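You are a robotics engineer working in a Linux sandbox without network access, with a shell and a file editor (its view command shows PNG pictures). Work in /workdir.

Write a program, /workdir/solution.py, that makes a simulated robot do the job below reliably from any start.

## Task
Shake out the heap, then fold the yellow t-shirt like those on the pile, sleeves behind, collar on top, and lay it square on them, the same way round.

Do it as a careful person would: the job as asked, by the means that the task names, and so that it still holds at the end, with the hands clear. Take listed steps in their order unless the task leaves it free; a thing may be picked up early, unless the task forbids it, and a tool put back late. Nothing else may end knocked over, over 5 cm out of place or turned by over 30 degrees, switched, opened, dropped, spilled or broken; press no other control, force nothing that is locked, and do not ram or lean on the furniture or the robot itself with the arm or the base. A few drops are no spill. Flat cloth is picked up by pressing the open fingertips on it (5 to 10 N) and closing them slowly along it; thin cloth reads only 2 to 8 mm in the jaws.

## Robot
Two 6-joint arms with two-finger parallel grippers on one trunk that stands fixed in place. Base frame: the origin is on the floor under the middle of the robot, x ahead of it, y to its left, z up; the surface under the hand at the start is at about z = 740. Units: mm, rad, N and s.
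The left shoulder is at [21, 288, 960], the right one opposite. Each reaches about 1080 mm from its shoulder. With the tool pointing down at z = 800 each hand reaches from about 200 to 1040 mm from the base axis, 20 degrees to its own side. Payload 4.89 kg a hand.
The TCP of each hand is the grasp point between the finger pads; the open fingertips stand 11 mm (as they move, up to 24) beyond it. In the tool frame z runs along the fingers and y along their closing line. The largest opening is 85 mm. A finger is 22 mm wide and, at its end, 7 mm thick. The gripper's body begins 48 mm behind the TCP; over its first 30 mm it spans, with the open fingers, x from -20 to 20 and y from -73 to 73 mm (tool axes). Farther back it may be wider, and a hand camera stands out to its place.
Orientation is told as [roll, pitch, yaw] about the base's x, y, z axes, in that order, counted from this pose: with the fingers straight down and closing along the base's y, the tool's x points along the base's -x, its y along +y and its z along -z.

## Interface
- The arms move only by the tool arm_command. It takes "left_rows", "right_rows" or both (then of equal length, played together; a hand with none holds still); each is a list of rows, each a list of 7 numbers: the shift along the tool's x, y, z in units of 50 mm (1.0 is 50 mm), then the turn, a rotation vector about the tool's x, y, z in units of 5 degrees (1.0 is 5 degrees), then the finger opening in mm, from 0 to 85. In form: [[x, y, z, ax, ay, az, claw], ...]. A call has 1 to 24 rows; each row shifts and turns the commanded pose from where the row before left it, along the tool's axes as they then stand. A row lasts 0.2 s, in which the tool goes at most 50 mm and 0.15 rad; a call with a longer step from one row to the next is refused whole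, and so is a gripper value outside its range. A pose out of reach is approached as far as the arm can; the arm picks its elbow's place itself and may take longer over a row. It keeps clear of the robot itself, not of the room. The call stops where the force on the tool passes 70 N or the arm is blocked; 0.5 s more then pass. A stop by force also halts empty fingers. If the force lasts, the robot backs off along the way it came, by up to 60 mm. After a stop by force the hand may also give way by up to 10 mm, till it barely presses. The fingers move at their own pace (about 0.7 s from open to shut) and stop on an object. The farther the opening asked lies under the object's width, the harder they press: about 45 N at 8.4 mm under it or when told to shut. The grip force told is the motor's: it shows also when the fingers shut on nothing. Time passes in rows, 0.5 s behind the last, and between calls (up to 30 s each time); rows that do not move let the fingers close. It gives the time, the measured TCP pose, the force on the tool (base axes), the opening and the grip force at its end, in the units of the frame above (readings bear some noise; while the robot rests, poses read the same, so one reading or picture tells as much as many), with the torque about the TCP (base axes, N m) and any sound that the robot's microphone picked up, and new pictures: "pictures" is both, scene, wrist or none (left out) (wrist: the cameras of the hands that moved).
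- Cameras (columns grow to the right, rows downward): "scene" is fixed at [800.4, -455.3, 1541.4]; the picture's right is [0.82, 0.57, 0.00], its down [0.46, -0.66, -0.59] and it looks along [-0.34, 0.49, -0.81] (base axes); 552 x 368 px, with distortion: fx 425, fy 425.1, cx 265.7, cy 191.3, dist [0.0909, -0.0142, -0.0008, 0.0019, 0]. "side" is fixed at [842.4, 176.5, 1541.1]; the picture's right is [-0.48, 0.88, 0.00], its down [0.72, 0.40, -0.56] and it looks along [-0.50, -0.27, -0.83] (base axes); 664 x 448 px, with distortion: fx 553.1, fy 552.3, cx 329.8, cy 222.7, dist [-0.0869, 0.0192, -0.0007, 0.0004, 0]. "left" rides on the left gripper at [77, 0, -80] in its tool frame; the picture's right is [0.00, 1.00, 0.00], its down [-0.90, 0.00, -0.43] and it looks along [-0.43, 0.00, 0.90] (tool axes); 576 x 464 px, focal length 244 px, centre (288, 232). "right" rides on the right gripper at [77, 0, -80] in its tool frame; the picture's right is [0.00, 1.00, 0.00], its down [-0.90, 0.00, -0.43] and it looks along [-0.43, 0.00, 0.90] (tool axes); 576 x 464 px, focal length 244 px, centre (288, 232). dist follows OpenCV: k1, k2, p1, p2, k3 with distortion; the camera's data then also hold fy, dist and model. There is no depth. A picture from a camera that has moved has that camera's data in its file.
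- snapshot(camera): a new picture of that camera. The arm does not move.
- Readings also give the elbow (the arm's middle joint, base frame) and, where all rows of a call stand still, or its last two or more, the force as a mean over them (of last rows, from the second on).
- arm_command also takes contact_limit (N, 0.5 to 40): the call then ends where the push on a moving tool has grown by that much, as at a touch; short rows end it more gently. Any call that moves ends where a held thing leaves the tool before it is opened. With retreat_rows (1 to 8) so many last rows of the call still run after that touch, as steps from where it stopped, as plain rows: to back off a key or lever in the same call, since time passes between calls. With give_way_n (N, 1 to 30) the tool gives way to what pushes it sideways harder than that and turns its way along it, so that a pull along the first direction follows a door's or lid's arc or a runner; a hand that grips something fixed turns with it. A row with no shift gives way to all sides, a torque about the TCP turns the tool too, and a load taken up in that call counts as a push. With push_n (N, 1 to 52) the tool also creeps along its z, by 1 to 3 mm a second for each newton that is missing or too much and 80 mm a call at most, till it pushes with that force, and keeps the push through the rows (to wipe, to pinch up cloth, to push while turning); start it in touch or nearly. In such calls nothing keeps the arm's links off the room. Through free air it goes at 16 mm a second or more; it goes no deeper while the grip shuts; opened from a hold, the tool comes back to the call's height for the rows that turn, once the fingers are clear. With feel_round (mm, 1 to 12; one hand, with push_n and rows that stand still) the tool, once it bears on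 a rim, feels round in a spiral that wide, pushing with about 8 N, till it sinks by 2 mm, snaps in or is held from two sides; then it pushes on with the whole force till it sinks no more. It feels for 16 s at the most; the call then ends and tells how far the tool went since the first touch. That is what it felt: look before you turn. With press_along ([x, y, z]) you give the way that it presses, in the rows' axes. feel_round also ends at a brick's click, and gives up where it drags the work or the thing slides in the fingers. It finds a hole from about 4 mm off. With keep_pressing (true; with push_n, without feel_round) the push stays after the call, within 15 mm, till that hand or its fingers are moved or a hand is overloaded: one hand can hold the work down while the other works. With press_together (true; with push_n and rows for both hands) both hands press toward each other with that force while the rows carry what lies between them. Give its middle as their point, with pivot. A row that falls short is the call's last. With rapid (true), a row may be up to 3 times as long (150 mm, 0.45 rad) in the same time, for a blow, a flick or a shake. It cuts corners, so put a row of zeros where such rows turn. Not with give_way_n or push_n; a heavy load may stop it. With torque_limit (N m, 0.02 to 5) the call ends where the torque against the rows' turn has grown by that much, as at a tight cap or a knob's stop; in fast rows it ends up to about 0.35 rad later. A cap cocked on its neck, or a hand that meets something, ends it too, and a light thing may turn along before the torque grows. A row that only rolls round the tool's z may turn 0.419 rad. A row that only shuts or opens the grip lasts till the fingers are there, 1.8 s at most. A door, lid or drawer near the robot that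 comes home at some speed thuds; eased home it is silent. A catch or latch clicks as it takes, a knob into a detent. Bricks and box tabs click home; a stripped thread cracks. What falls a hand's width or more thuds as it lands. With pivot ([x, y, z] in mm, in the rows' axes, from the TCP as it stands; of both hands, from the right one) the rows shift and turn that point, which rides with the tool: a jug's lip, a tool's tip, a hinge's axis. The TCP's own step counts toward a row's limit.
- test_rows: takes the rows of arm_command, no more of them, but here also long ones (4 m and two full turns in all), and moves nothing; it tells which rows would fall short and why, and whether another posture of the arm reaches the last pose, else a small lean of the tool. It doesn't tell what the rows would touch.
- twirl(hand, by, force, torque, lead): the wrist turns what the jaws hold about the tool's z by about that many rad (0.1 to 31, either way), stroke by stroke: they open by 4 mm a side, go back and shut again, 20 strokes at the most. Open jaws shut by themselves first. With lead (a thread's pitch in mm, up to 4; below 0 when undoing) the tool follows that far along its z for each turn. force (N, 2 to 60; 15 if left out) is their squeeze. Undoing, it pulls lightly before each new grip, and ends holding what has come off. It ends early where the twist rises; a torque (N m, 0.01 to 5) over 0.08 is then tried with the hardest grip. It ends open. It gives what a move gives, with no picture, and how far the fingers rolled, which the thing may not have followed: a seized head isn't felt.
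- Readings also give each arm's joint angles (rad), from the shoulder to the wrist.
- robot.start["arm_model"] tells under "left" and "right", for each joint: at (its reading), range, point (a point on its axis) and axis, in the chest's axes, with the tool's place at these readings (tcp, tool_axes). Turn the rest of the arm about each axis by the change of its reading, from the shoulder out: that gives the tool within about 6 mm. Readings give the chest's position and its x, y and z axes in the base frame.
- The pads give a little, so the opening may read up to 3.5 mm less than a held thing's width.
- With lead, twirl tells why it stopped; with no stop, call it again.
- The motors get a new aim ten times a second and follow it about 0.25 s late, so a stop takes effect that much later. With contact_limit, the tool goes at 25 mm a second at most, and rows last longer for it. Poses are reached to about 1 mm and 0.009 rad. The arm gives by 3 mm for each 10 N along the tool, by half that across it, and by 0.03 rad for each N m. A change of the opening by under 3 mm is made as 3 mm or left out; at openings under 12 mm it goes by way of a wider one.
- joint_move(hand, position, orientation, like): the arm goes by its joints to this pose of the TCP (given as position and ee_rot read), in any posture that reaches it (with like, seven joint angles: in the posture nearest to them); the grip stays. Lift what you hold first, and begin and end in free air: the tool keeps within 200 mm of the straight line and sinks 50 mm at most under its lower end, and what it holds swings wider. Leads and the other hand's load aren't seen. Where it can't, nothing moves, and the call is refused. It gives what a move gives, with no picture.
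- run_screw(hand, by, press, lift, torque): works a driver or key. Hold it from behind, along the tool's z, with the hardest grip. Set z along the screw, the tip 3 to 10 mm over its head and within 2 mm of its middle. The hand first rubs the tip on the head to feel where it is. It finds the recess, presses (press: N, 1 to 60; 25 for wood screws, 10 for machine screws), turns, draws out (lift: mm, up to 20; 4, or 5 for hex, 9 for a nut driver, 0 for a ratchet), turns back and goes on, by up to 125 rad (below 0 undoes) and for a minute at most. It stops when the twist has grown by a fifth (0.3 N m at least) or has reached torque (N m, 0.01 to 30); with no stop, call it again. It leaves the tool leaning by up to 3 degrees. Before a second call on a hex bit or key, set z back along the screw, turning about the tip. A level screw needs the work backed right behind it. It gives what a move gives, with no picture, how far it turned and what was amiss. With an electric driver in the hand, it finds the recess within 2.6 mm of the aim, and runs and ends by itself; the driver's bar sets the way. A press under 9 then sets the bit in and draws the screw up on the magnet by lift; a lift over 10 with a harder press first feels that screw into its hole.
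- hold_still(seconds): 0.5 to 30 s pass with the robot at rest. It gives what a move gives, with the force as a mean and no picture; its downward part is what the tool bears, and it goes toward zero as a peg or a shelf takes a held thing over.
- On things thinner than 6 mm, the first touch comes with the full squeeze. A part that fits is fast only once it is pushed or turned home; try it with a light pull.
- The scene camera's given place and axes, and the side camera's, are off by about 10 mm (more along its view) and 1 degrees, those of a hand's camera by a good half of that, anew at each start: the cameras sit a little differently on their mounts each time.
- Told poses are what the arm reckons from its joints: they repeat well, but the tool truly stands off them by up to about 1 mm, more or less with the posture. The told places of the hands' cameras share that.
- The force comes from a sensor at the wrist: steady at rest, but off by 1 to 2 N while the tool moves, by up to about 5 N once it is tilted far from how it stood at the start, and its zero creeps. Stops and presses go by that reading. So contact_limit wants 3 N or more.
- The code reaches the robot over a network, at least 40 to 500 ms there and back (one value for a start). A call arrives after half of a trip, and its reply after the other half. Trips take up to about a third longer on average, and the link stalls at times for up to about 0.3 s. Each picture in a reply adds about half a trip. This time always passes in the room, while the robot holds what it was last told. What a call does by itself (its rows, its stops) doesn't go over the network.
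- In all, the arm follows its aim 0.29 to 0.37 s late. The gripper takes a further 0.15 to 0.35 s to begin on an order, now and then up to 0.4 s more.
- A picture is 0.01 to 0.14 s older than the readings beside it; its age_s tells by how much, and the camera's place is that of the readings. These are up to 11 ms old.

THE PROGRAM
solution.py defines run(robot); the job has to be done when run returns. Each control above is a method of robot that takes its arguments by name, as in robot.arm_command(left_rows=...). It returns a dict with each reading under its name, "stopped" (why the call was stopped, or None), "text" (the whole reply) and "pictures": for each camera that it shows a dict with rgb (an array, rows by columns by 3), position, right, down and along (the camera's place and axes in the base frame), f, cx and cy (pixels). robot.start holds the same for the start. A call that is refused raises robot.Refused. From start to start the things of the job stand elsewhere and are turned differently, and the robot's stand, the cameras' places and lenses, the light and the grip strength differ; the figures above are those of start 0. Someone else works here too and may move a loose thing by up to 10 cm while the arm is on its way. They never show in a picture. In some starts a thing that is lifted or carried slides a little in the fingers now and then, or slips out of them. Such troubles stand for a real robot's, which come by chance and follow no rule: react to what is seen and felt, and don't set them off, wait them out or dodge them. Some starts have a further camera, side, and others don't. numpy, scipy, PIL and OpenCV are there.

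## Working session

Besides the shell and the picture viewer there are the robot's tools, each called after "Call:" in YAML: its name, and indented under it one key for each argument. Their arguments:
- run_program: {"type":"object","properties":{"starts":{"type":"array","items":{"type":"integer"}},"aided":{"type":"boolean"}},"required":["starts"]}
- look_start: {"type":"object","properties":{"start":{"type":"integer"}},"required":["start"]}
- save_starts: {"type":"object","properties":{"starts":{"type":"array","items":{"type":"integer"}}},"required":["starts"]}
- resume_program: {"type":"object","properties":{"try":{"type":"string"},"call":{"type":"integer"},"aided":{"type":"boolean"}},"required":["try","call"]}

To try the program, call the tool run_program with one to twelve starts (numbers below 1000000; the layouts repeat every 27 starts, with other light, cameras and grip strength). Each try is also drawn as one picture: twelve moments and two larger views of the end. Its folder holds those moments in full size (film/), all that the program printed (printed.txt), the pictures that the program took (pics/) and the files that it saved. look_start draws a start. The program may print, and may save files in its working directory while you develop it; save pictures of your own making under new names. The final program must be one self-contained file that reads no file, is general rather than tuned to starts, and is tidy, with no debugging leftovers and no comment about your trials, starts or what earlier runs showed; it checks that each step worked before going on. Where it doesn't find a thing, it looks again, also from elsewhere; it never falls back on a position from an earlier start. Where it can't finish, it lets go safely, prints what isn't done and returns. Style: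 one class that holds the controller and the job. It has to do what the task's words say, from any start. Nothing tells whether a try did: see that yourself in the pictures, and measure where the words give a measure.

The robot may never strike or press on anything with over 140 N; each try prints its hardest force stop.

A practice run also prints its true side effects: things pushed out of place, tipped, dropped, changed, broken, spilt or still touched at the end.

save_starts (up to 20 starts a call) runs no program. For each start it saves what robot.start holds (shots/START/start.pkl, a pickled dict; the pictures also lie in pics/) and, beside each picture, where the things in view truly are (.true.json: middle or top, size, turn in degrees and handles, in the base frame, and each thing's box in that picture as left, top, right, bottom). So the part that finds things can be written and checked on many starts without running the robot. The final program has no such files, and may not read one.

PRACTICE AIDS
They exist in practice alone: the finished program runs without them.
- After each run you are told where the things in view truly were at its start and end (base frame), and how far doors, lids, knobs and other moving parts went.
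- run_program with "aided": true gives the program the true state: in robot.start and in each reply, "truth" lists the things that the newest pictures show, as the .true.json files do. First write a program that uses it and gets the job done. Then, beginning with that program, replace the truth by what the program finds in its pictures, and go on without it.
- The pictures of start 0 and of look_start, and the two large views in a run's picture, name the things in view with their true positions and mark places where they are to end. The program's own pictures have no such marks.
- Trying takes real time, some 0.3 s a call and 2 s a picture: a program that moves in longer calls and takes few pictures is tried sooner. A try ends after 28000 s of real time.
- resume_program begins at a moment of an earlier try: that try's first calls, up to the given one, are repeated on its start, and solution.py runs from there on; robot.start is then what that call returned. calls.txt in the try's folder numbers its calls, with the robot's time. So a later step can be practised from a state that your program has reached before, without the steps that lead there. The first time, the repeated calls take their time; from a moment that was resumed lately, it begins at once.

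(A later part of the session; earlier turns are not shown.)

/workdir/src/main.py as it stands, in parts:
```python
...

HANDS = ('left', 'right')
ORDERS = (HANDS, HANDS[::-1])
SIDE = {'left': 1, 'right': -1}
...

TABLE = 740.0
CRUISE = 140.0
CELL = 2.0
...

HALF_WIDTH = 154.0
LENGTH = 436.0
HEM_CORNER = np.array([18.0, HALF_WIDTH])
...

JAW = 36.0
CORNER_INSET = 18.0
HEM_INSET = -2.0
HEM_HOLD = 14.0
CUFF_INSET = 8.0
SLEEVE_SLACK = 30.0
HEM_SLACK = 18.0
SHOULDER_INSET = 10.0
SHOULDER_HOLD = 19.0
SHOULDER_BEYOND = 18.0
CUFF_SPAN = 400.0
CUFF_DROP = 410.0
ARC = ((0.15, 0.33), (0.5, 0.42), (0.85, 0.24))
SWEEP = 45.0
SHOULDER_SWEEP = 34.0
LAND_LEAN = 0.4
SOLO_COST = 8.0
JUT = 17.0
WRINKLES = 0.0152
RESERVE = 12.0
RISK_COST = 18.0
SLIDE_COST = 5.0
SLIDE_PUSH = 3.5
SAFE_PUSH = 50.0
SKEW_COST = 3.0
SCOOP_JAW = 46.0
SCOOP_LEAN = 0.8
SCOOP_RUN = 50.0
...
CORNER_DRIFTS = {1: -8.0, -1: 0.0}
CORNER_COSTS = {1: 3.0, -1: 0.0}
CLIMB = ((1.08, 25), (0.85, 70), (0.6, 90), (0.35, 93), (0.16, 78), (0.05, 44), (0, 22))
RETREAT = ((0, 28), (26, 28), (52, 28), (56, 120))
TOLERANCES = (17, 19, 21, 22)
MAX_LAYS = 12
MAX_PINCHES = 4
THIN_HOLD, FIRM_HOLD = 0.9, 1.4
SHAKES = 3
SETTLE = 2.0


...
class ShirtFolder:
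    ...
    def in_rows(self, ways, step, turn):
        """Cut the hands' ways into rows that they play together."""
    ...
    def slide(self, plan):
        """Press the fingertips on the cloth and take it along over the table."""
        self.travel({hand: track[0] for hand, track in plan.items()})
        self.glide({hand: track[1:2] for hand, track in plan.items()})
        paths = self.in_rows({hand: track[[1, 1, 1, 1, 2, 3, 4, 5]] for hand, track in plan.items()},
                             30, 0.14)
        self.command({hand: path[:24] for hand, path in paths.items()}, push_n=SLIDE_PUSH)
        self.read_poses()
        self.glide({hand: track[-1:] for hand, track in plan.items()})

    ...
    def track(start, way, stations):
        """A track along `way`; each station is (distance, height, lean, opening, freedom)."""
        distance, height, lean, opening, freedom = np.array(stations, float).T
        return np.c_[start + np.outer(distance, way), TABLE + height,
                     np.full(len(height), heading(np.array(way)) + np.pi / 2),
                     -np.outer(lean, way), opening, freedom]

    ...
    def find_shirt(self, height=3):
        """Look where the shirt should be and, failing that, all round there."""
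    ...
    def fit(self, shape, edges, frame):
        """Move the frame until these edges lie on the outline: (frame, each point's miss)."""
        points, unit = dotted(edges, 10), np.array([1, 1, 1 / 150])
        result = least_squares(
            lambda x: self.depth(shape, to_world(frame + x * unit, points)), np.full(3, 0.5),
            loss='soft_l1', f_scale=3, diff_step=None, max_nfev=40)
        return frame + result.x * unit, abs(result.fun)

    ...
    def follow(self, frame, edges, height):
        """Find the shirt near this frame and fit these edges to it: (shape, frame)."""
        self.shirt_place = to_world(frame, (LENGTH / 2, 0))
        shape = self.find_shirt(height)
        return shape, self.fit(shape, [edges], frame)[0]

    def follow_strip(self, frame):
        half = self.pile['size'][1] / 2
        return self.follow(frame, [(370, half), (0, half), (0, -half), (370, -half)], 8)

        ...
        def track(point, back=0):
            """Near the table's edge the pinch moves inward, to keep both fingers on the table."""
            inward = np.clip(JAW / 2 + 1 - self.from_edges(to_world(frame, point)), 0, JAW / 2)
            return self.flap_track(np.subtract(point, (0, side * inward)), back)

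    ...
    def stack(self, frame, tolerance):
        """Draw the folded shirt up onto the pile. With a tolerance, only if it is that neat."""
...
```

```bash
cd /workdir; sed -n 760,1160p src/main.py
```

```text
        sizes = SLIDE_COST + length(steps).max(1) / 80
        for index in np.argsort(sizes + self.strain(ways[:, -1], fold[:, [1, 5]]))[:tries]:
            way = ways[index, [0, 0, 1, 2, 3, 4, 4]]
            if sizes[index] > best[0]:
                continue
            cost = sizes[index] + self.top_cost(way[-1], fold)
            if cost < best[0]:
                extra, plan = self.plan_presses(way, presses, steps[index])
                if cost + extra / 2 < best[0]:
                    best = (cost + extra / 2, way[-1], plan)
        return best

    def plan_presses(self, way, presses, steps):
        """Both hands slide the strip, or one alone if the other end only trails: (cost, plan)."""
        heights = TABLE + np.array([CRUISE, 12, 12, 12, 12, 12, 110])
        tracks = [np.c_[to_world(way, press), heights, way[:, 2], np.tile((0, 0, 12, 0.6), (7, 1))]
                  for press in presses]
        cost, plan = self.arrange(tracks, 4)
        lead = int(steps[:, 0].sum() > 0)
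        if plan is None and abs(steps[1 - lead, 1]) < 20 and np.subtract(*abs(steps[lead])) > 0:
            cost, plan = self.arrange([tracks[lead]], 4)
            cost += SLIDE_COST
        return cost, plan

    def end_pinches(self):
        """Tracks that pinch the hem's corners and the cuffs of a shirt laid out by its cuffs."""
        return [np.array([self.track((along, side * across), (1, 0), self.pick_up())
                          for side in (1, -1)]) for along, across in ((265, 140), (0, CUFF[1]))]

    def rough_cost_after(self, frames, by_hem):
        """For each frame of a lay, a quick guess at how awkward the step after it is."""
        if by_hem:
            folds = (self.side_fold(1), self.side_fold(-1), self.top_fold())
            return sum(np.minimum(self.strain(frames, tracks[:, [1, 5]]), cap)
                       for tracks, cap in zip(folds, (SOLO_COST, SOLO_COST, 2 * SLIDE_COST)))
        hem, cuffs = self.end_pinches()
        one, other = np.sort([self.strain(frames, hem, [order]) for order in ORDERS], 0)
        return one + np.minimum([other, self.strain(frames, cuffs)], SLIDE_COST).sum(0)

    def cost_after(self, frame, by_hem, limit):
        """The cost of the step after a lay, with reach in reserve as the shirt lands a bit off."""
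        self.reserve = RESERVE
        if by_hem:
            cost = self.folding_cost(frame, limit, 12)
        else:
            hem, cuffs = [self.placed(frame, tracks) for tracks in self.end_pinches()]
            one, other = sorted(self.arrange(hem, 2, order)[0] for order in ORDERS)
            cost = min(2 * one, 3 * RISK_COST) + min(2 * other, 2 * SLIDE_COST)
            cost += min(self.arrange(cuffs, 8)[0], 2 * SLIDE_COST)
        self.reserve = 0
        if cost == np.inf and limit > 2 * RISK_COST:
            return RISK_COST + self.folding_cost(frame, limit - RISK_COST, 12)
        return cost

    def lay_frames(self, outline):
        """Frames with room for this outline, and what each costs if cramped or used before."""
        frames = np.stack(np.meshgrid(np.arange(210, 1100, 25), np.arange(-700, 800, 25),
                                      np.arange(36) * np.pi / 18), -1).reshape(-1, 3)
        frames = frames[self.from_edges(frames[:, :2]) > 15]
        frames = frames[self.room_for(frames, np.minimum(outline, LENGTH - 25)) > 10]
        costs = np.maximum(0, 1 - self.room_for(frames, outline) / 50) * 3
        for used in self.lays:
            costs += 4 * np.exp(-(length(frames[:, :2] - used[:2]) / 100) ** 2
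                                - (wrap(frames[:, 2] - used[2]) / 0.4) ** 2)
        return frames, costs

    def plan_lay(self, grips, flips, by_hem):
        """Choose hands for the grips and a place to lay the shirt out that suits the next step."""
        if by_hem:
            span, drop, outline = length(grips[0, :2] - grips[1, :2]), LENGTH + 25, FLAT_OUTLINE
        else:
            span, drop, outline = CUFF_SPAN, CUFF_DROP, HUNG_OUTLINES[len(grips)]
        offsets = np.array([0.5, -0.5] if len(grips) == 2 else [0]) * span
        lays = [self.lay_tracks(offsets * (-1 if flip else 1), drop) for flip in flips]
        frames, costs = self.lay_frames(outline)
        guesses = costs + self.rough_cost_after(frames, by_hem)
        pinches = [self.track(grip[:2], direction(grip[2]), self.pick_up(*grip[3:]))
                   for grip in grips]
        best = (np.inf, None)
        for hands in itertools.permutations(HANDS, len(grips)):
            pinch = self.arrange(pinches, 2 if by_hem else 8, hands)[1]
            if pinch is None:
                continue
            held = grips.copy()
            held[:, 2] = [track[0, 3] - np.pi / 2 for track in pinch.values()]
            ranks = np.array([guesses + self.strain(frames, lay[:, [0, 4]], [hands]) / 2
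                              for lay in lays])
            ranks += self.random.uniform(0, 1.5, ranks.shape)
            found = 0
            for flat in np.argsort(ranks, axis=None)[:300]:
                which, index = np.unravel_index(flat, ranks.shape)
                onward = self.placed(frames[index], lays[which])
                line = heading(onward[0, 0, :2] - onward[-1, 0, :2])
                tracks = self.lifted(held, onward, wrap(line - heading(held[0, :2] - held[-1, :2])))
                cost, plan = self.arrange(tracks, 2, hands)
                found += plan is not None
                cost = cost / 2 + costs[index]
                if cost < best[0]:
                    cost += self.cost_after(frames[index], by_hem, best[0] - cost)
                if cost < best[0]:
                    best = (cost, dict(plan=plan, tracks=tracks, frame=frames[index], cost=cost))
                if found > 40 and best[1]:
                    break
        return best[1]

    # ------------------------------------------------------------------ seeing

    def picture(self, hand):
        """A picture from a hand's camera, white-balanced, with the fingers blanked out."""
        shot = self.robot.snapshot(camera=hand)
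        self.state = shot if hand + '_position' in shot else self.state
        return self.view(hand, shot['pictures'][hand])

    @staticmethod
    def view(hand, picture):
        colour = picture['rgb'].astype(np.float32)
        clear = cv2.fillPoly(np.ones(colour.shape[:2], np.uint8), [FINGERS_IN_PICTURE], 0)
        top = colour.max(2)
        pale = colour[(clear > 0) & (colour.min(2) > 0.78 * top) & (top > 110) & (top < 250)]
        if len(pale) > 500:
            colour /= np.median(pale / pale.mean(1, keepdims=True), 0)
        colour[clear == 0] = np.nan
        return dict(hand=hand, colour=colour, clear=clear, focal=picture['f'],
                    grey=cv2.cvtColor(picture['rgb'], cv2.COLOR_RGB2GRAY),
                    middle=np.array([picture['cx'], picture['cy']]),
                    position=np.array(picture['position'], float),
                    axes=np.c_[picture['right'], picture['down'], picture['along']])

    @staticmethod
    def mounted(view, mount):
        """The camera's place and axes once the error of its mount is taken out."""
        return (view['position'] + view['axes'] @ mount[:3] * 5,
                view['axes'] @ Rotation.from_rotvec(mount[3:] * 0.008).as_matrix())

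    def pixels(self, view, points, height):
        position, axes = self.mounted(view, self.mounts[view['hand']])
        rays = (np.insert(points, 2, height, axis=-1) - position) @ axes
        depth = np.maximum(rays[..., 2:], 1)
        return (rays[..., :2] / depth * view['focal'] + view['middle']).clip(-9999, 9999)

    def from_above(self, views, grid, height):
        """What each view shows on a level grid; NaN where it cannot see."""
        return np.array([
            cv2.remap(view['colour'], self.pixels(view, grid, height).astype(np.float32), None,
                      cv2.INTER_LINEAR, borderValue=(np.nan,) * 3) for view in views])

    @staticmethod
    def hue_and_strength(colour):
        hsv = cv2.cvtColor(np.nan_to_num(colour).astype(np.float32) / 255, cv2.COLOR_RGB2HSV)
        return hsv[..., 0], hsv[..., 1] * (hsv[..., 2] > 0.12)

    def calibrate(self, views):
        """Find how the hand cameras sit, from features that several views share."""
        sift, features = cv2.SIFT_create(500, contrastThreshold=0.015), []
        for view in views:
            spots, descriptors = sift.detectAndCompute(view['grey'], view['clear'])
            rays = (np.array([spot.pt for spot in spots]) + 0.25 - view['middle']) / view['focal']
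            rays = np.c_[rays, np.ones(len(rays))]
            features.append((rays / length(rays)[:, None], descriptors))
        matches = np.array([
            (i, j, *features[i][0][a.queryIdx], *features[j][0][a.trainIdx])
            for i, j in itertools.combinations(range(len(views)), 2)
            for a, b in cv2.BFMatcher().knnMatch(features[i][1], features[j][1], 2)
            if a.distance < 0.72 * b.distance])
        first, second = matches[:, :2].astype(int).T

        def misses(mounts):
            mounts = dict(zip(HANDS, mounts.reshape(2, 6)))
            places, axes = map(np.array, zip(*[self.mounted(v, mounts[v['hand']]) for v in views]))
            a = np.einsum('nij,nj->ni', axes[first], matches[:, 2:5])
            b = np.einsum('nij,nj->ni', axes[second], matches[:, 5:])
            base = places[second] - places[first]
            scale = np.hypot(length(np.cross(base, a)), length(np.cross(base, b)))
            return views[0]['focal'] * (base * np.cross(a, b)).sum(1) / scale

        mounts = np.zeros(12)
        for limit, scale in ((14, 2), (3, 0.7), (1.5, 0.5)):
            keep = abs(misses(mounts)) < limit
            mounts = least_squares(lambda m: np.r_[misses(m)[keep], 0.5 * m], mounts,
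                                   loss='cauchy', f_scale=scale).x
        self.mounts = dict(zip(HANDS, mounts.reshape(2, 6)))

    def find_table(self, grid, layers, inside):
        """Fit a rectangle to the edges that all views see in the same place at table height."""
        light = np.log(layers.mean(3) + 10)
        fall = np.stack([np.nan_to_num(np.nanmedian(np.roll(light, 1, k) - np.roll(light, -1, k), 0))
                         for k in (2, 1)], -1)
        edge = length(fall) > 0.04
        points, weights = grid[edge] - inside, np.minimum(length(fall[edge]) / 0.12, 1)
        normals = fall[edge] / length(fall[edge])[:, None]

        def votes(angle, allowed=True):
            use = (normals @ direction(angle) > 0.94) & allowed
            counts = np.histogram(points[use] @ direction(angle), np.arange(40, 1600, 5),
                                  weights=weights[use])[0]
            return np.convolve(counts, np.ones(3), 'same')

        quarters = np.arange(4) * np.pi / 2
        angles = quarters + max(np.radians(np.arange(0, 90, 0.5)),
                                key=lambda a: sum(votes(a + q).max() for q in quarters))
        outward, distance = direction(angles), np.full(4, 1600.0)
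        for k in (0, 1, 2, 3) * 2:
            between = (points @ outward[[k - 1, k - 3]].T < distance[[k - 1, k - 3]]).all(1)
            count = votes(angles[k], between)
            distance[k] = 42.5 + 5 * count.argmax() if count.max() > 120 else 1600
        self.edges = np.c_[outward, distance + outward @ inside]
        shoulders = np.array([BASE[hand][:2] for hand in HANDS])
        self.walls = self.edges[self.edges[:, 2] > (outward @ shoulders.T).max(1) + 260]

    def survey(self, views):
        """Find the table and, roughly, the pile and the heap. Gives the pile's place or None."""
        self.calibrate(views)
        grid = grid_around((700, 0), 1100, 5.0)
        layers = self.from_above(views, grid, TABLE)
        hue, strength = self.hue_and_strength(np.nanmedian(layers, 0))

        def densest(mask):
            share = cv2.blur(mask.astype(np.float32), (36, 36))
            return grid.reshape(-1, 2)[share.argmax()] if share.max() > 0.12 else None

        pile = densest((abs(hue - BLUE) < 30) & (strength > 0.2))
        if pile is not None:
            self.find_table(grid, layers, pile)
            self.shirt_place = densest((strength > 0.28) & (self.from_edges(grid) > 10)
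                                       & (length(grid - pile) > 230))
        return pile

    def look_around(self):
        """Look over the room with both hands until the pile and the heap are found."""
        views = [self.view(hand, self.robot.start['pictures'][hand]) for hand in HANDS]
        middle = (self.pose['left'][1] + self.pose['right'][1]) / 2
        for shift in (0, -200, 200):
            across = dict(left=min(middle + shift + 220, 450), right=middle + shift - 220)
            across['right'] = min(across['right'], across['left'] - 400)
            for x, z, yaw, lean in ((520, 1156, 0, 0), (560, 1156, 0.87, 0.26),
                                    (560, 1156, -0.87, 0.26), (590, 1000, 0, -0.35)):
                self.travel({hand: np.r_[x, across[hand], z, yaw, lean * direction(yaw), 85]
                             for hand in HANDS})
                self.robot.hold_still(seconds=0.5)
                views += [self.picture(hand) for hand in HANDS]
            pile = self.survey(views)
            if pile is not None and self.shirt_place is not None and self.find_pile(pile):
                return
        raise RuntimeError('the heap and the pile were not both found')

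    def look_at(self, place):
        """Two views of this place from above, taken from opposite sides."""
        options = []
        for hand in HANDS:
            away = place - BASE[hand][:2]
            for far in (770, 660, 550):
                spot = BASE[hand][:2] + direction(heading(away)) * np.clip(length(away), 430, far)
                track = np.array([np.r_[spot - 60 * direction(yaw), TABLE + 370, yaw, 0, 0, 85, 0.3]
                                  for yaw in heading(away) + np.array([-1, 1]) * np.pi / 2])
                cost, plan = self.arrange([track], 1, (hand,))
                options.append((cost + length(spot - place) / 50 + length(away) / 1000, plan))
        plan = min(options, key=lambda option: option[0])[1]
        if plan is None:
            raise RuntimeError('there is no room to look from')
        (hand, poses), = plan.items()
        views = []
        for pose in sorted(poses, key=lambda pose: abs(pose[3] - self.pose[hand][3])):
            self.travel({hand: pose})
            self.state = self.robot.hold_still(seconds=0.5)
            self.read_poses()
            views.append(self.picture(hand))
        return views

    def coloured(self, views, grid, heights, least):
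        """Where all views see coloured cloth at all these heights, and the colours at the last."""
        mask = np.ones(grid.shape[:2], bool)
        for height in heights:
            layers = self.from_above(views, grid, height)
            for layer in layers:
                strong = (self.hue_and_strength(layer)[1] > least).astype(np.uint8)
                strong = cv2.morphologyEx(strong, cv2.MORPH_CLOSE, PALE_BAND)
                mask &= (strong > 0) | np.isnan(layer[..., 0])
        colour = np.nanmean(layers, 0)
        return mask & ~np.isnan(colour[..., 0]), colour

    @staticmethod
    def blob(mask, telling):
        """The piece of the mask that has most of the telling cells, with its holes filled."""
        mask = ndimage.binary_opening(ndimage.binary_closing(mask, iterations=2), iterations=1)
        pieces = ndimage.label(mask)[0]
        counts = np.bincount(pieces[telling & mask], minlength=2)
        return ndimage.binary_fill_holes(pieces == counts.argmax()) if counts.max() > 300 else None

    def find_pile(self, place, beside=None):
        """Measure the pile. If it has stayed put but seems grown, the earlier measure stands."""
        for _ in range(3):
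            pile = self.measure_pile(self.look_at(place), place, beside)
            if pile is None:
                return False
            middle = to_world(pile['frame'], (pile['size'][0] / 2, 0))
            if (self.pile and length(middle - self.pile_middle()) < 14
                    and (pile['size'] - self.pile['size']).max() > 5):
                return True
            if length(middle - place) < 110:
                self.pile = pile
                pile['grips'] = self.stacking_grips()
                return True
            place = middle
        return False

    def measure_pile(self, views, place, beside):
        """The pile's height, size and frame, leaving out a shape that lies beside it."""
        grid = grid_around(place, 300, CELL)
        on_table = self.from_edges(grid) > 0
        if beside:
            on_table &= self.depth(beside, grid) < -12

        def footprint(top):
            mask, colour = self.coloured(views, grid, (TABLE + 6, top), 0.13)
            hue, strength = self.hue_and_strength(colour)
            return self.blob(mask & on_table, abs(hue - BLUE) < 25), hue

        mask = footprint(TABLE + 30)[0]
        if mask is None:
            return None

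        def mismatch(height):
            layers = self.from_above(views, grid[mask][None, ::5], height)
            tints = layers / layers.sum(-1, keepdims=True)
            return np.nanmean(abs(tints[0] - tints[1]))

        top = min(np.arange(TABLE + 10, TABLE + 130, 2), key=mismatch)
        mask, hue = footprint(top - 6)
        if mask is None:
            return None
        middle, sides, angle = cv2.minAreaRect(grid[mask].astype(np.float32))
        angle = np.radians(angle) + (np.pi / 2 if sides[1] > sides[0] else 0)
        plain = grid[mask & (abs(hue - BLUE) < 15)].mean(0) - middle
        angle += np.pi * (plain @ direction(angle) < 0)
        cells = turned(grid[mask], -angle)
        low, high = np.percentile(cells, 0.3, axis=0) - 4, np.percentile(cells, 99.7, axis=0) + 4
        frame = np.r_[turned((low[0], (low[1] + high[1]) / 2), angle), angle]
        return dict(frame=frame, size=high - low, top=top)

    def measure_shirt(self, views, place, height):
        """The shape of the shirt at this height over the table, or None."""
        grid = grid_around(place, 440, CELL)
        mask, colour = self.coloured(views, grid, (TABLE + height,), 0.21)
        hue, _ = self.hue_and_strength(colour)
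        yellow = abs(hue - YELLOW) < 12
        mask &= (self.from_edges(grid) > 5 + height / 2) | yellow
        apart = self.from_pile(grid)
        mask &= apart > 18 if TABLE + height < self.pile['top'] else apart < 45
        mask = self.blob(mask, yellow)
        if mask is None:
            return None
        depth = ndimage.distance_transform_edt(mask) - ndimage.distance_transform_edt(~mask)
        light = np.log(np.nan_to_num(colour, nan=100).sum(2) + 10)
        shading = ndimage.gaussian_filter(light, 2) - ndimage.gaussian_filter(light, 6)
        return dict(cells=grid[mask], printed=(abs(hue - YELLOW) > 22)[mask], origin=grid[0, 0],
                    depth=ndimage.gaussian_filter(depth, 1) * CELL, shading=shading)

    def find_shirt(self, height=3):
        """Look where the shirt should be and, failing that, all round there."""
        places = [self.shirt_place] + [self.shirt_place + 330 * direction(angle)
                                       for angle in np.arange(6) * np.pi / 3]
        for place in places:
            for _ in range(3 * int(self.from_edges(place) > -50)):
                shape = self.measure_shirt(self.look_at(place), place, height)
                if shape is None:
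                    break
                self.shirt_place = (shape['cells'].min(0) + shape['cells'].max(0)) / 2
                if length(self.shirt_place - place) < 90:
                    return shape
                place = self.shirt_place
        raise RuntimeError('the shirt is not to be seen')

    @staticmethod
    def sample(shape, layer, points):
        cells = np.moveaxis(points - shape['origin'], -1, 0)[::-1] / CELL
        return ndimage.map_coordinates(shape[layer], cells, order=1, mode='nearest')

    def depth(self, shape, points):
        """How far these points lie inside the shape."""
        return self.sample(shape, 'depth', points)

    def fit(self, shape, edges, frame):
        """Move the frame until these edges lie on the outline: (frame, each point's miss)."""
        points, unit = dotted(edges, 10), np.array([1, 1, 1 / 150])
        result = least_squares(
            lambda x: self.depth(shape, to_world(frame + x * unit, points)), np.full(3, 0.5),
            loss='soft_l1', f_scale=3, diff_step=None, max_nfev=40)
        return frame + result.x * unit, abs(result.fun)

    @staticmethod
    def corners(shape):
        hull = cv2.convexHull(shape['cells'].astype(np.float32))
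        return cv2.approxPolyDP(hull, 9, True)[:, 0].astype(float)

    @staticmethod
    def print_share(shape, frame, along, half_width):
        a, u = to_frame(frame, shape['cells']).T
        inside = (a > along[0]) & (a < along[1]) & (abs(u) < half_width)
        return shape['printed'][inside].mean() if inside.any() else 1.0

    def find_hem(self, shape):
```

```bash
cd /workdir; sed -n 1160,1540p src/main.py
```

```text
    def find_hem(self, shape):
        """The frame of a plain, straight edge as wide as the shirt with square corners, or None."""
        best = (6.5, None)
        for a, b in itertools.permutations(self.corners(shape), 2):
            frame = np.r_[(a + b) / 2, heading(b - a) + np.pi / 2]
            if abs(length(b - a) - 2 * HALF_WIDTH) > 50:
                continue
            if to_frame(frame, shape['cells'])[:, 0].min() < -30:
                continue
            frame, misses = self.fit(shape, HEM_EDGES, frame)
            if misses.mean() < best[0] and self.print_share(shape, frame, (5, 50), 140) < 0.05:
                best = (misses.mean(), frame)
        return best[1]

    @staticmethod
    def farthest(cells, way, among):
        """The middle of the cells, among these, that lie farthest that way."""
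        cells = cells[among]
        if not len(cells):
            raise RuntimeError('the shirt is not shaped as expected')
        reach = cells @ (np.array(way) / length(np.array(way)))
        return cells[reach > reach.max() - 3].mean(0)

    def cuffs(self, shape, frame):
        cells = to_frame(frame, shape['cells'])
        return np.array([self.farthest(cells, (0.3, side), cells[:, 0] > 0.55 * cells[:, 0].max())
                         for side in (1, -1)])

    # ------------------------------------------------------------------ the job

    def shake_and_lay(self, lay, stretch):
        """Lift the shirt, draw it taut, shake it and lay it out."""
        plan, hands = lay['plan'], tuple(lay['plan'])
        self.lays.append(lay['frame'])
        if not self.pinch(plan):
            return
        self.glide({hand: plan[hand][2:5 if stretch else 7] for hand in hands})
        if stretch and all(self.holds(hand) for hand in hands):
            plan = self.draw_taut(lay)
        if stretch:
            self.glide({hand: plan[hand][5:7] for hand in hands})
        self.glide({hand: plan[hand][[7, 7, 6, 6] * SHAKES] for hand in hands}, 140, 0.42,
                   rapid=True)
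        self.state = self.robot.hold_still(seconds=SETTLE)
        frame, plan = lay['frame'], {hand: plan[hand][8:] for hand in hands}
        holding = [hand for hand in hands if self.holds(hand)]
        if 0 < len(holding) < len(hands):
            frame, plan = self.lay_after_slip(holding) or (frame, plan)
        self.lays[-1], self.shirt_place = frame, to_world(frame, (190, 0))
        self.set_down(plan, 40)

    def lay_after_slip(self, holding):
        """Take the one hand that still holds the shirt to a lay of its own: (frame, plan)."""
        lay = self.lay_tracks([0], CUFF_DROP)
        frames, costs = self.lay_frames(HUNG_OUTLINES[1])
        costs += self.rough_cost_after(frames, False) / 2
        costs += self.strain(frames, lay[:, [0, 4]], [holding])
        for frame in frames[np.argsort(costs)[:1000]]:
            plan = self.arrange(self.placed(frame, lay), 8, holding)[1]
            if plan:
                self.travel({hand: track[0] for hand, track in plan.items()})
                return frame, plan
        return None

    def draw_taut(self, lay):
        """Move the hands apart until the cloth pulls, and give the plan for that width."""
        hands, tracks = tuple(lay['plan']), np.array(list(lay['plan'].values()))
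        middles = tracks[..., :2].mean(0)

        def spread(width):
            wide = tracks.copy()
            away = tracks[..., :2] - middles
            wide[:, 4:, :2] = (middles + away / length(away)[..., None] * width / 2)[:, 4:]
            upright = lay['tracks'].copy()
            upright[..., [0, 1, 3]] = wide[..., [0, 1, 3]]
            return self.arrange(upright, 1, hands)[1] or dict(zip(hands, wide))

        if length(tracks[0, 4, :2] - tracks[1, 4, :2]) < CUFF_SPAN:
            self.glide({hand: track[4:5] for hand, track in spread(CUFF_SPAN).items()}, 6, 0.02,
                       contact_limit=3)
        return spread(length(self.pose['left'][:2] - self.pose['right'][:2]) - 8)

    def lies_face_up(self, shape, frame):
        return self.print_share(shape, frame, (110, 160), 70) > 0.4

    def hang_by_hem(self, shape, frame):
        cells = to_frame(frame, shape['cells'])
        grips = []
        for side in (1, -1):
            across = self.farthest(cells, (0, side), cells[:, 0] < 20)[1] - side * HEM_HOLD
            edge = self.farthest(cells, (-1, 0), abs(cells[:, 1] - across) < 10)[0]
            grips.append(np.r_[to_world(frame, (edge + HEM_INSET, across)), frame[2], 0, JAW])
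        lay = self.plan_lay(np.array(grips), [self.lies_face_up(shape, frame)], True)
        if lay:
            self.shake_and_lay(lay, False)
        return lay is not None

    def hang_by(self, shape, points, flips):
        """Shake the shirt out by these points of its outline, if they are in reach."""
        inward = heading(shape['cells'].mean(0) - np.array(points))
        grips = np.c_[points + CORNER_INSET * direction(inward), inward,
                      np.tile((0, JAW), (len(points), 1))]
        lay = self.plan_lay(grips, flips, False)
        if lay:
            self.shake_and_lay(lay, len(points) == 2)
        return lay is not None

    def hang_by_cuffs(self, shape, frame):
        cuffs = self.cuffs(shape, frame)[::-1]
        return (abs(cuffs[:, 1]).min() > HALF_WIDTH - 15
                and self.hang_by(shape, to_world(frame, cuffs), [self.lies_face_up(shape, frame)]))

    def hang_by_corners(self, shape):
        """Shake the shirt out by the best pair of corners in reach, or else by one corner."""
        for points in self.corner_pairs(shape)[:6] + list(self.corners(shape)[:, None]):
            if self.hang_by(shape, points, [False, True][:len(points)]):
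                return
        raise RuntimeError('the shirt is out of reach')

    def corner_pairs(self, shape):
        """Pairs of corners to hang the shirt by, best first.

        On a heap they lie far apart. After a lay they are sharp and plain and have hung low,
        or a straight edge joins them that may be the hem.
        """
        corners, cells = self.corners(shape), shape['cells']
        pairs = np.array(list(itertools.combinations(range(len(corners)), 2)))
        lines = np.linspace(corners[pairs[:, 0]], corners[pairs[:, 1]], 20, axis=1)
        spans = length(lines[:, 0] - lines[:, -1])
        own, shared = length(corners - cells.mean(0)), spans
        if self.lays:
            apart = cdist(corners, cells)
            blunt = (apart < 50).sum(1) * CELL ** 2 / (np.pi * 50 ** 2)
            own += 0.8 * np.maximum(0, to_frame(self.lays[-1], corners)[:, 0]) - 1000 * blunt
            own += 1.5 * apart[:, shape['printed']][:, ::5].min(1, initial=70)
            straight = abs(self.depth(shape, lines)).mean(1) < 9
            like_hem = straight & (abs(spans - 265) < 30) & (blunt[pairs].max(1) < 0.385)
            shared = spans / 2 + (100 + 700 * like_hem) * self.random.uniform(size=len(pairs))
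        return [corners[pairs[k]] for k in np.argsort(-own[pairs].sum(1) - shared)
                if spans[k] > 130]

    def lies_flat(self, shape, frame, wrinkles):
        """Whether the shirt lies on its front, full size, smooth and with both sleeves out."""
        frame, misses = self.fit(shape, BODY_EDGES, frame)
        cells = to_frame(frame, shape['cells'])
        neck = self.farthest(cells, (1, 0), abs(cells[:, 1]) < 90)
        back = ((self.depth(shape, shape['cells']) > 32) & (abs(cells[:, 1]) < 105)
                & (cells[:, 0] < LENGTH - 50))
        return (misses.mean() < 5 and neck[0] > LENGTH - 22 and shape['printed'].mean() < 0.02
                and abs(self.cuffs(shape, frame)[:, 1]).min() > HALF_WIDTH + 18
                and self.sample(shape, 'shading', shape['cells'][back]).std() < wrinkles)

    def shake_out(self):
        """Shake the shirt out until it lies flat on its front: (shape, frame).

        A lay by the hem spreads it; one by the cuffs turns it over or takes out a twist.
        """
        by_hem, by_cuffs, done = self.hang_by_hem, self.hang_by_cuffs, []
        while True:
            shape = self.find_shirt()
            frame = self.find_hem(shape)
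            wrinkles = WRINKLES * (1 + 0.2 * max(0, done.count(by_hem) - 1))
            if frame is None:
                ways = []
            elif self.lies_flat(shape, frame, wrinkles):
                frame, ways = self.fit(shape, BODY_EDGES, frame)[0], [by_hem, by_cuffs]
                if done and self.can_fold(shape, frame):
                    return shape, frame
            elif done[-1:] == [by_hem] or (self.lies_face_up(shape, frame)
                                           and done[-2:] != [by_cuffs, by_cuffs]):
                ways = [by_cuffs, by_hem]
            else:
                ways = [by_hem, by_cuffs]
            if len(done) == MAX_LAYS:
                raise RuntimeError('the shirt would not lie flat')
            done.append(next((way for way in ways if way(shape, frame)), None))
            if done[-1] is None:
                self.hang_by_corners(shape)

    def fold(self, plan):
        if plan is None:
            raise RuntimeError('a fold is out of reach')
        if not self.pinch(plan):
            return False
        self.set_down({hand: track[2:] for hand, track in plan.items()})
        return True

    def follow(self, frame, edges, height):
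        """Find the shirt near this frame and fit these edges to it: (shape, frame)."""
        self.shirt_place = to_world(frame, (LENGTH / 2, 0))
        shape = self.find_shirt(height)
        return shape, self.fit(shape, [edges], frame)[0]

    def follow_strip(self, frame):
        half = self.pile['size'][1] / 2
        return self.follow(frame, [(370, half), (0, half), (0, -half), (370, -half)], 8)

    def flaps(self, shape, frame, side):
        """Tracks for what still juts out on this side: cuff and hem corner, or else the rest."""
        cells, limit = to_frame(frame, shape['cells']), self.pile['size'][1] / 2 + JUT
        cuff = self.cuffs(shape, frame)[int(side < 0)] - (4, side * CUFF_INSET)
        corner = self.farthest(cells, (-0.7, side), cells[:, 0] < 120)
        rest = self.farthest(cells, (0, side), cells[:, 0] > HEM_CORNER[0])

        def track(point, back=0):
            """Near the table's edge the pinch moves inward, to keep both fingers on the table."""
            inward = np.clip(JAW / 2 + 1 - self.from_edges(to_world(frame, point)), 0, JAW / 2)
            return self.flap_track(np.subtract(point, (0, side * inward)), back)

        if side * cuff[1] > HALF_WIDTH:
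            edge = self.farthest(cells, (0, side), abs(cells[:, 0] - HEM_CORNER[0]) < 10)[1]
            return [track(cuff), track((HEM_CORNER[0], edge))][:1 + (side * edge > limit)]
        if side * corner[1] > limit:
            return [track(corner + (HEM_CORNER[0], 0), corner[0])]
        return [track(rest)] if side * rest[1] > limit else None

    def can_fold(self, shape, frame):
        return self.folding_cost(frame) < np.inf and all(
            self.plan_side(frame, self.flaps(shape, frame, side))[1] for side in (1, -1))

    def fold_sides(self, shape, frame):
        """Fold both sides with their sleeves onto the back, which leaves a strip."""
        sides = sorted((1, -1), key=lambda side: self.side_cost(frame, side))
        for side, other in zip(sides, (HALF_WIDTH + 1, self.pile['size'][1] / 2 + 2)):
            edges = [(0, side * 60), (0, -side * other), (220, -side * other)]
            for _ in range(MAX_PINCHES):
                tracks = self.flaps(shape, frame, side)
                if tracks is None:
                    break
                self.fold(self.plan_side(frame, tracks)[1])
                shape, frame = self.follow(frame, edges, 4)
        half = self.pile['size'][1] / 2
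        return shape, self.fit(shape, [[(370, half), (0, half), (0, -half), (370, -half)]], frame)[0]

    def strip_ends(self, shape, frame):
        """Where to hold the strip's shoulders, and the points of the hem that they belong on."""
        cells = to_frame(frame, shape['cells'])
        upper, lower = [
            np.array([self.farthest(cells, (0, side), abs(cells[:, 0] - along) < 8)[1]
                      for side in (1, -1)]) for along in (LENGTH - 55, 25)]
        half = np.clip((upper[0] - upper[1]) / 2 - SHOULDER_HOLD, 64, 84)
        return [np.array([(self.farthest(cells, (way, 0), abs(cells[:, 1] - across) < 6)[0], across)
                          for across in edges.mean() + np.array([half, -half])])
                for way, edges in ((1, upper), (-1, lower))]

    def fold_top(self, shape, frame):
        """Fold the collar end over, which leaves the front on top. Gives the fold's frame."""
        for tries in range(5):
            fold = self.top_fold(*self.strip_ends(shape, frame))
            _, goal, plan = self.plan_slide(frame, fold)
            if plan and tries < 3:
                self.slide(plan)
                frame = goal
            elif self.fold(self.arrange(self.placed(frame, fold))[1]):
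                return self.packet_frame(frame)
            shape, frame = self.follow_strip(frame)
        raise RuntimeError('the shoulders could not be pinched')

    def find_packet(self, frame):
        """The shape, the frame and the size of the folded shirt that lies near this frame."""
        self.shirt_place = to_world(frame, (self.pile['size'][0] / 2, 0))
        shape, half = self.find_shirt(20), self.pile['size'][1] / 2
        frame = self.fit(shape, [[(180, half), (0, half), (0, -half), (180, -half)]], frame)[0]
        low, high = np.percentile(to_frame(frame, shape['cells']), (2, 98), axis=0)
        return shape, frame, (high - low) / 0.96

    def shows_front(self, shape, frame):
        """Whether the print lies next to the fold and the plain collar end beyond it."""
        return (self.print_share(shape, frame, (30, 120), 65) > 0.8
                and self.print_share(shape, frame, (192, 205), 55) < 0.35)

    def collar_offset(self, shape, frame):
        """How far from the middle of the folded shirt the dark arc of the collar's seam lies."""
        arcs = np.meshgrid(np.arange(145, 190, 3), np.arange(-60, 61, 3), (45, 55, 65), (54, 60))
        low, across, deep, wide = np.reshape(arcs, (4, -1, 1))
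        turn = np.linspace(-1.25, 1.25, 24)
        points = np.stack([low + deep * (1 - np.cos(turn)), across + wide * np.sin(turn)], -1)
        shading = self.sample(shape, 'shading', to_world(frame, points)).clip(-0.04, 0.04)
        return across[shading.mean(1).argmin(), 0]

    def pile_middle(self):
        return to_world(self.pile['frame'], (self.pile['size'][0] / 2, 0))

    def look_on_pile(self):
        """The shape of the shirt if it lies on the pile, else None."""
        place = self.pile_middle()
        shape = self.measure_shirt(self.look_at(place), place, self.pile['top'] - TABLE + 28)
        if shape is None:
            return None
        plain = shape['cells'][~shape['printed']]
        return shape if (self.from_pile(plain) < 0).sum() * CELL ** 2 > 6000 else None

    def lies_square_on_pile(self, tolerance):
        """Whether the shirt follows the pile's outline, front up, with its collar in the middle."""
        shape = self.look_on_pile()
        if shape is None:
            return False
        (long, wide), frame = self.pile['size'], self.pile['frame']
        edges = dotted([[(55, wide / 2), (185, wide / 2)], [(55, -wide / 2), (185, -wide / 2)],
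                        [(8, 50), (8, -55)]], 10)
        misses = abs(self.depth(shape, to_world(frame, edges)))
        low, high = np.percentile(to_frame(frame, shape['cells']), (0.3, 99.7), axis=0)
        offsets = np.r_[low - (0, -wide / 2), high - (long, wide / 2),
                        self.collar_offset(shape, frame)]
        return (misses.max() < tolerance and abs(offsets).max() < tolerance + 3
                and self.shows_front(shape, frame))

    def stack(self, frame, tolerance):
        """Draw the folded shirt up onto the pile. With a tolerance, only if it is that neat."""
        for _ in range(3):
            shape, frame, size = self.find_packet(frame)
            if tolerance and not (abs(size - self.pile['size']).max() < tolerance + 2
                                  and self.shows_front(shape, frame)):
                raise RuntimeError('the shirt is not folded neatly')
            if not self.find_pile(self.pile_middle(), shape):
                raise RuntimeError('the pile is not to be seen')
            spare = np.clip(self.pile['size'][0] - size[0], -10, 24)
            goal = np.r_[to_world(self.pile['frame'], (spare / 2, 0)), self.pile['frame'][2]]
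            plan = self.plan_stacking(frame, goal)[1]
            if plan is None:
                raise RuntimeError('the pile is out of reach')
            (hand, poses), = plan.items()
            self.travel({hand: poses[0]})
            self.glide({hand: poses[1:2]})
            self.glide({hand: poses[2:3]}, 10)
            self.glide({hand: poses[3:4]})
            if self.holds(hand):
                self.glide({hand: poses[4:-len(RETREAT)]}, 30)
                self.glide({hand: poses[-len(RETREAT):][:1]})
                self.glide({hand: poses[1 - len(RETREAT):]}, 30)
                return
            self.glide({hand: poses[2::-1]})
        raise RuntimeError('the folded shirt could not be gripped')

    def clear_pile(self):
        """Take a shirt that lies badly on the pile off it again."""
        for _ in range(3):
            shape = self.look_on_pile()
            if shape is None:
                break
            plain = shape['cells'][~shape['printed']][::7]
            plain = plain[np.argsort(-(cdist(plain, plain) < 30).sum(1))[:len(plain) // 3:12]]
            for point in plain[:6]:
                grip = np.r_[point, self.pile['frame'][2], self.pile['top'] - TABLE + 10, JAW]
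                lay = self.plan_lay(grip[None], [False], False)
                if lay:
                    self.shake_and_lay(lay, False)
                    break
        self.find_pile(self.pile_middle())

    def attempt(self, tolerance, last):
        self.lays = []
        if self.pile is None:
            self.look_around()
        else:
            self.clear_pile()
        strip = self.fold_sides(*self.shake_out())
        self.stack(self.fold_top(*strip), None if last else tolerance)
        done = self.lies_square_on_pile(tolerance)
        self.travel({})
        if not done:
            raise RuntimeError('the shirt does not lie square on the pile')

    def run(self):
        """Do the job, and begin again with the shaking for as long as it comes out badly."""
        for number, tolerance in enumerate(TOLERANCES, 1):
            last = number == len(TOLERANCES)
            try:
                self.attempt(tolerance, last)
                return
            except (RuntimeError, ValueError, self.robot.Refused) as trouble:
                print('The shirt is not folded and stacked:' if last else 'Starting over:', trouble)
                self.let_go()


def run(robot):
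    with warnings.catch_warnings():
        warnings.simplefilter('ignore', RuntimeWarning)
        ShirtFolder(robot).run()
```

```bash
cd /workdir; cp src/main.py src/main_045b.py; python3 - <<'E'
p='src/main.py'
s=open(p).read()
def rep(a,b):
    global s
    assert s.count(a)==1,(s.count(a),a)
    s=s.replace(a,b)
rep("""        paths = self.in_rows({hand: track[[1, 1, 1, 1, 2, 3, 4, 5]] for hand, track in plan.items()},
                             30, 0.14)
""","""        ways = {hand: track[[1, 1, 1, 1, 2, 3, 4, 5]] for hand, track in plan.items()}
        paths = self.in_rows(ways, 30, 0.14)
""")
rep("""        fall = np.stack([np.nan_to_num(np.nanmedian(np.roll(light, 1, k) - np.roll(light, -1, k), 0))
                         for k in (2, 1)], -1)
""","""        steps = [np.roll(light, 1, axis) - np.roll(light, -1, axis) for axis in (2, 1)]
        fall = np.nan_to_num(np.nanmedian(np.stack(steps, -1), 0))
""")
rep("""        half = self.pile['size'][1] / 2
        return shape, self.fit(shape, [[(370, half), (0, half), (0, -half), (370, -half)]], frame)[0]
""","""        return shape, self.fit(shape, [self.strip_edges(370)], frame)[0]
""")
rep("""    def follow_strip(self, frame):
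        half = self.pile['size'][1] / 2
        return self.follow(frame, [(370, half), (0, half), (0, -half), (370, -half)], 8)
""","""    def strip_edges(self, along):
        \"\"\"The end and both sides, this far along, of a shirt folded to the pile's width.\"\"\"
        half = self.pile['size'][1] / 2
        return [(along, half), (0, half), (0, -half), (along, -half)]
""")
rep("""            shape, frame = self.follow_strip(frame)
""","""            shape, frame = self.follow(frame, self.strip_edges(370), 8)
""")
rep("""        shape, half = self.find_shirt(20), self.pile['size'][1] / 2
        frame = self.fit(shape, [[(180, half), (0, half), (0, -half), (180, -half)]], frame)[0]
""","""        shape = self.find_shirt(20)
        frame = self.fit(shape, [self.strip_edges(180)], frame)[0]
""")
rep("""HANDS = ('left', 'right')
ORDERS""","""# The robot
HANDS = ('left', 'right')
ORDERS""")
rep("""TABLE = 740.0
CRUISE""","""# The table and the pictures
TABLE = 740.0
CRUISE""")
rep("""HALF_WIDTH = 154.0
""","""# The shirt, in its own frame
HALF_WIDTH = 154.0
""")
rep("""JAW = 36.0
CORNER_INSET = 18.0
HEM_INSET = -2.0
HEM_HOLD = 14.0
CUFF_INSET = 8.0
SLEEVE_SLACK = 30.0
HEM_SLACK = 18.0
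SHOULDER_INSET = 10.0
SHOULDER_HOLD = 19.0
SHOULDER_BEYOND = 18.0
CUFF_SPAN = 400.0
CUFF_DROP = 410.0
ARC = ((0.15, 0.33), (0.5, 0.42), (0.85, 0.24))
SWEEP = 45.0
SHOULDER_SWEEP = 34.0
LAND_LEAN = 0.4
SOLO_COST = 8.0
JUT = 17.0
WRINKLES = 0.0152
RESERVE = 12.0
RISK_COST = 18.0
SLIDE_COST = 5.0
SLIDE_PUSH = 3.5
SAFE_PUSH = 50.0
SKEW_COST = 3.0
SCOOP_JAW = 46.0
""","""# Shaking out
JAW = 36.0
THIN_HOLD, FIRM_HOLD = 0.9, 1.4
CORNER_INSET = 18.0
HEM_INSET = -2.0
HEM_HOLD = 14.0
CUFF_SPAN = 400.0
CUFF_DROP = 410.0
SHAKES = 3
SETTLE = 2.0
LAND_LEAN = 0.4
SWEEP = 45.0

# Folding
CUFF_INSET = 8.0
SLEEVE_SLACK = 30.0
HEM_SLACK = 18.0
SHOULDER_INSET = 10.0
SHOULDER_HOLD = 19.0
SHOULDER_BEYOND = 18.0
SHOULDER_SWEEP = 34.0
ARC = ((0.15, 0.33), (0.5, 0.42), (0.85, 0.24))
SLIDE_PUSH = 3.5

# Stacking
SAFE_PUSH = 50.0
SCOOP_JAW = 46.0
""")
rep("""CORNER_COSTS = {1: 3.0, -1: 0.0}
CLIMB""","""CLIMB""")
rep("""TOLERANCES = (17, 19, 21, 22)
MAX_LAYS = 12
MAX_PINCHES = 4
THIN_HOLD, FIRM_HOLD = 0.9, 1.4
SHAKES = 3
SETTLE = 2.0
""","""
# Weights for choosing between plans
RESERVE = 12.0
SOLO_COST = 8.0
RISK_COST = 18.0
SLIDE_COST = 5.0
SKEW_COST = 3.0
CORNER_COSTS = {1: 3.0, -1: 0.0}

# What counts as done, and how often a step is tried
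JUT = 17.0
WRINKLES = 0.0152
TOLERANCES = (17, 19, 21, 22)
MAX_LAYS = 12
MAX_PINCHES = 4
""")
open(p,'w').write(s)
E
awk 'length>100{print FILENAME": "FNR}' src/main.py; python3 -c "import ast;ast.parse(open('src/main.py').read())"; grep -n follow_strip -r src/main.py dev/*.py | head; cat dev/mockall.sh; sed -n 1,200p dev/mock.py
```

```text
#!/bin/bash
cd /workdir; a=(); b=(); i=0; for n in "$@"; do if ((i++%2)); then a+=($n); else b+=($n); fi; done
OMP_NUM_THREADS=1 python3 dev/mock.py "${a[@]}" > tmp/ma.txt 2>&1 & OMP_NUM_THREADS=1 python3 dev/mock.py "${b[@]}" > tmp/mb.txt 2>&1; wait; cat tmp/ma.txt tmp/mb.txt
import sys,glob,pickle,time,warnings,traceback; sys.path[:0]=['/workdir/dev','/workdir/src']
warnings.simplefilter('ignore')
from main import *
np.set_printoptions(precision=1,suppress=True,linewidth=200)
class Robot:
    class Refused(Exception): pass
    def __init__(s,n):
        s.start=pickle.load(open(f'/workdir/shots/{n}/start.pkl','rb')); s.t=0; s.n=0
        s.p={h:np.array(s.start[h+'_position']) for h in HANDS}; s.R={h:Rotation.from_euler('xyz',s.start[h+'_ee_rot']).as_matrix()@POINTING_DOWN for h in HANDS}; s.g={h:85 for h in HANDS}
    def reply(s,stopped=None):
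        r=dict(stopped=stopped,text='',time_s=s.t,pictures=s.start['pictures'])
        for h in HANDS:
            r[h+'_position']=s.p[h].tolist(); r[h+'_ee_rot']=Rotation.from_matrix(s.R[h]@POINTING_DOWN).as_euler('xyz').tolist(); r[h+'_finger_gap']=max(s.g[h],3); r[h+'_wrist_force']=[0,0,0]
        return r
    def arm_command(s,**k):
        s.n+=1; m=3 if k.get('rapid') else 1; hs=[h for h in HANDS if h+'_rows' in k]; n=len(k[hs[0]+'_rows']); assert 1<=n<=24 and all(len(k[h+'_rows'])==n for h in hs)
        for i in range(n):
            for h in hs:
                r=np.array(k[h+'_rows'][i]); v=np.radians(r[3:6]*5)
                if length(r[:3])>m or length(v)>0.15*m or not 0<=r[6]<=85: raise s.Refused(f'row {r}')
                s.p[h]=s.p[h]+s.R[h]@r[:3]*50; s.R[h]=s.R[h]@Rotation.from_rotvec(v).as_matrix(); s.g[h]=r[6]
            s.t+=.2
            if 'contact_limit' in k and length(s.p['left']-s.p['right'])>400: return s.reply('changed by as much as was asked')
        s.t+=.7; return s.reply()
    def snapshot(s,camera): return s.reply()
    def hold_still(s,seconds): s.t+=seconds; return s.reply()
def sym(P): P=np.array(P,float); return np.r_[P,P[::-1]*(1,-1)]
FLAT=sym([(0,154),(250,158),(255,180),(330,208),(385,145),(425,52),(436,48)])
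class M(ShirtFolder):
    def setup(s,L,up): s.L=L; s.up=up; t=L['tips']; s.f=np.r_[t.mean(0),heading(t[0]-t[1])]; s.poly=np.array([(120,0),(60,60),(-60,60),(-120,0),(-60,-60),(60,-60)],float); s.pr=False; s.log=[]; s.low=99; s.folds=0; s.hist=[]
    def survey(s,views): s.edges=s.L['edges']; s.walls=s.L['walls']; s.shirt_place=s.L['heap']; P=s.L['pile']; return to_world(P['frame'],(110,0))
    def measure_pile(s,v,p,h): return dict(s.L['pile'],top=778,size=np.array([222.,185.]))
    def let_go(s): traceback.print_exc(limit=-4)
    def shows_front(s,*a): return True
    def lies_square_on_pile(s,t): return True
    def clear_pile(s): raise SystemError
    def look_at(s,p): super().look_at(p); assert len(s.log)<16
    def picture(s,h): return None
    def draw(s,path):
        im=np.full((700,700,3),255,'u1'); P=lambda p: np.round(np.c_[350-np.array(p,float).reshape(-1,2)[:,1]/3,600-np.array(p,float).reshape(-1,2)[:,0]/3]).astype('i4')
        E=s.edges; cs=[np.linalg.solve(E[[k,k-1],:2],E[[k,k-1],2]) for k in range(4)]; cv2.polylines(im,[P(cs)],True,(0,0,0))
        for h in HANDS:
            for r in (5,300,900): cv2.circle(im,tuple(P(BASE[h][:2])[0].tolist()),r//3,(200,200,200))
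        z=s.pile['size']; cv2.fillPoly(im,[P(to_world(s.pile['frame'],np.array([(0,1),(2,1),(2.3,0),(2,-1),(0,-1)])*z/2))],(255,150,100))
        for i,q in enumerate(s.hist): cv2.polylines(im,[P(q)],True,[(0,0,255),(0,150,0),(255,0,0),(0,150,200),(200,0,200)][i%5],1+(i==len(s.hist)-1))
        if getattr(s,'way',None) is not None: cv2.polylines(im,[P(s.way)],False,(0,0,0),2)
        cv2.putText(im,path,(5,20),0,0.6,(0,0,0),1); cv2.imwrite('/workdir/tmp/'+path+'.png',im)
    def command(s,paths,**k):
        s.low=min(s.low,s.margin(paths,s.pose)); return super().command(paths,**k)
    def measure_shirt(s,v,place,h):
        s.hist.append(to_world(s.f,s.poly)); grid=grid_around(place,440,CELL); m=np.zeros(grid.shape[:2],'u1'); cv2.fillPoly(m,[((to_world(s.f,s.poly)-grid[0,0])/CELL).round().astype('i4')],1); m=m>0
        d=ndimage.distance_transform_edt(m)-ndimage.distance_transform_edt(~m)
        return dict(shading=np.zeros(m.shape),cells=grid[m],printed=(length(to_frame(s.f,grid[m])-(235,0))<150)&s.pr,origin=grid[0,0],depth=ndimage.gaussian_filter(d,1)*CELL)
    def plan_lay(s,*a):
        t=time.process_time(); r=super().plan_lay(*a); s.log.append(f"{len(a[0])}{'H' if a[2] else 'c'} {time.process_time()-t:.0f}s "+(f"{r['cost']:.0f} ({r['frame'][0]:.0f},{r['frame'][1]:.0f},{np.degrees(r['frame'][2]):.0f})" if r else 'NONE')); s.flip=a[1]; s.grips=a[0]; return r
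    def shake_and_lay(s,lay,stretch):
        r=super().shake_and_lay(lay,stretch); tr=list(lay['plan'].values())
        if len(tr)==1: s.f=lay['frame']; s.poly=np.array([(0,0),(100,60),(250,50),(330,0),(250,-50),(100,-60)],float); return r
        first_left=to_frame(lay['frame'],tr[0][-3,:2])[1]>0
        if stretch:
            isA=length(s.grips[0,:2]-s.L['tips'][0])<length(s.grips[0,:2]-s.L['tips'][1])
            s.pr=bool(first_left==isA)==s.up if len(s.poly)==6 else s.pr==bool(first_left)
            s.f=np.r_[to_world(lay['frame'],(265,0)),lay['frame'][2]+np.pi]; s.poly=sym([(0,154),(220,158),(250,200),(285,215)])
        else: s.f=lay['frame']; s.poly=FLAT; s.pr=s.pr==bool(first_left)
        s.f=s.f+s.random.normal(size=3)*(8,8,0.04)
        return r
    def plan_slide(s,*a):
        t=time.process_time(); r=super().plan_slide(*a); s.goal=r[1]
        if r[2] and len(a)==2: s.log.append(f"slide {time.process_time()-t:.0f}s {r[0]:.0f} ({r[1][0]:.0f},{r[1][1]:.0f},{np.degrees(r[1][2]):.0f})")
        return r
    def slide(s,plan): super().slide(plan); s.f=s.goal
    def slanted(s,grip,st):
        r=super().slanted(grip,st)
        if len(st)>20: s.tried.append((r[1],grip,st))
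        return r
    def plan_stacking(s,*a):
        s.tried=[]; t=time.process_time(); r=super().plan_stacking(*a); s.way=r[1] and list(r[1].values())[0][:,:2]; txt=''
        for p,g,st in s.tried:
            if r[1] and p is list(r[1].values())[0]:
                c=to_world(st[3:19,:3],(111,0)); d=turned(np.diff(c,axis=0),-st[4:19,2]); push=np.maximum(0,d@DIAGONALS[g[1]]/291).sum()
                txt=f' {g} lean {length(p[:,4:6]).min():.1f} far {length(d).sum():.0f} push {push:.0f} spin {np.degrees(abs(np.diff(st[3:19,2])).sum()):.0f}'
        s.log.append(f"stack {time.process_time()-t:.0f}s {r[0]:.0f}"+txt); return r
    def fold(s,plan):
        s.log.append(f'f{plan and len(plan)}'); r=super().fold(plan)
        for tr in plan.values():
            p=to_frame(s.f,tr[0,:2]); sd=np.sign(p[1])
            if abs(p[1])<95: s.poly=np.array([(-40,50),(-25,92),(188,92),(188,-92),(-25,-92),(-40,-50)],float)
            else:
                m=(s.poly[:,1]*sd>92)&((s.poly[:,0]>200)==(p[0]>200)); s.poly=s.poly.copy(); s.poly[m,1]=92*sd
        return r
if __name__=='__main__':
    LS=pickle.load(open('/workdir/dev/layouts.pkl','rb'))
    for n in [int(a) for a in sys.argv[1:]] or LS:
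        for up in (True,False):
            r=Robot(n); s=M(r); s.setup(LS[n],up); t=time.time()
            try: s.run()
            except Exception: traceback.print_exc()
            s.draw(f'm{n:02d}{"FT"[up]}'); print(n,up,f'sim {r.t:.0f} low {s.low:.0f}',' | '.join(s.log),flush=True)
```

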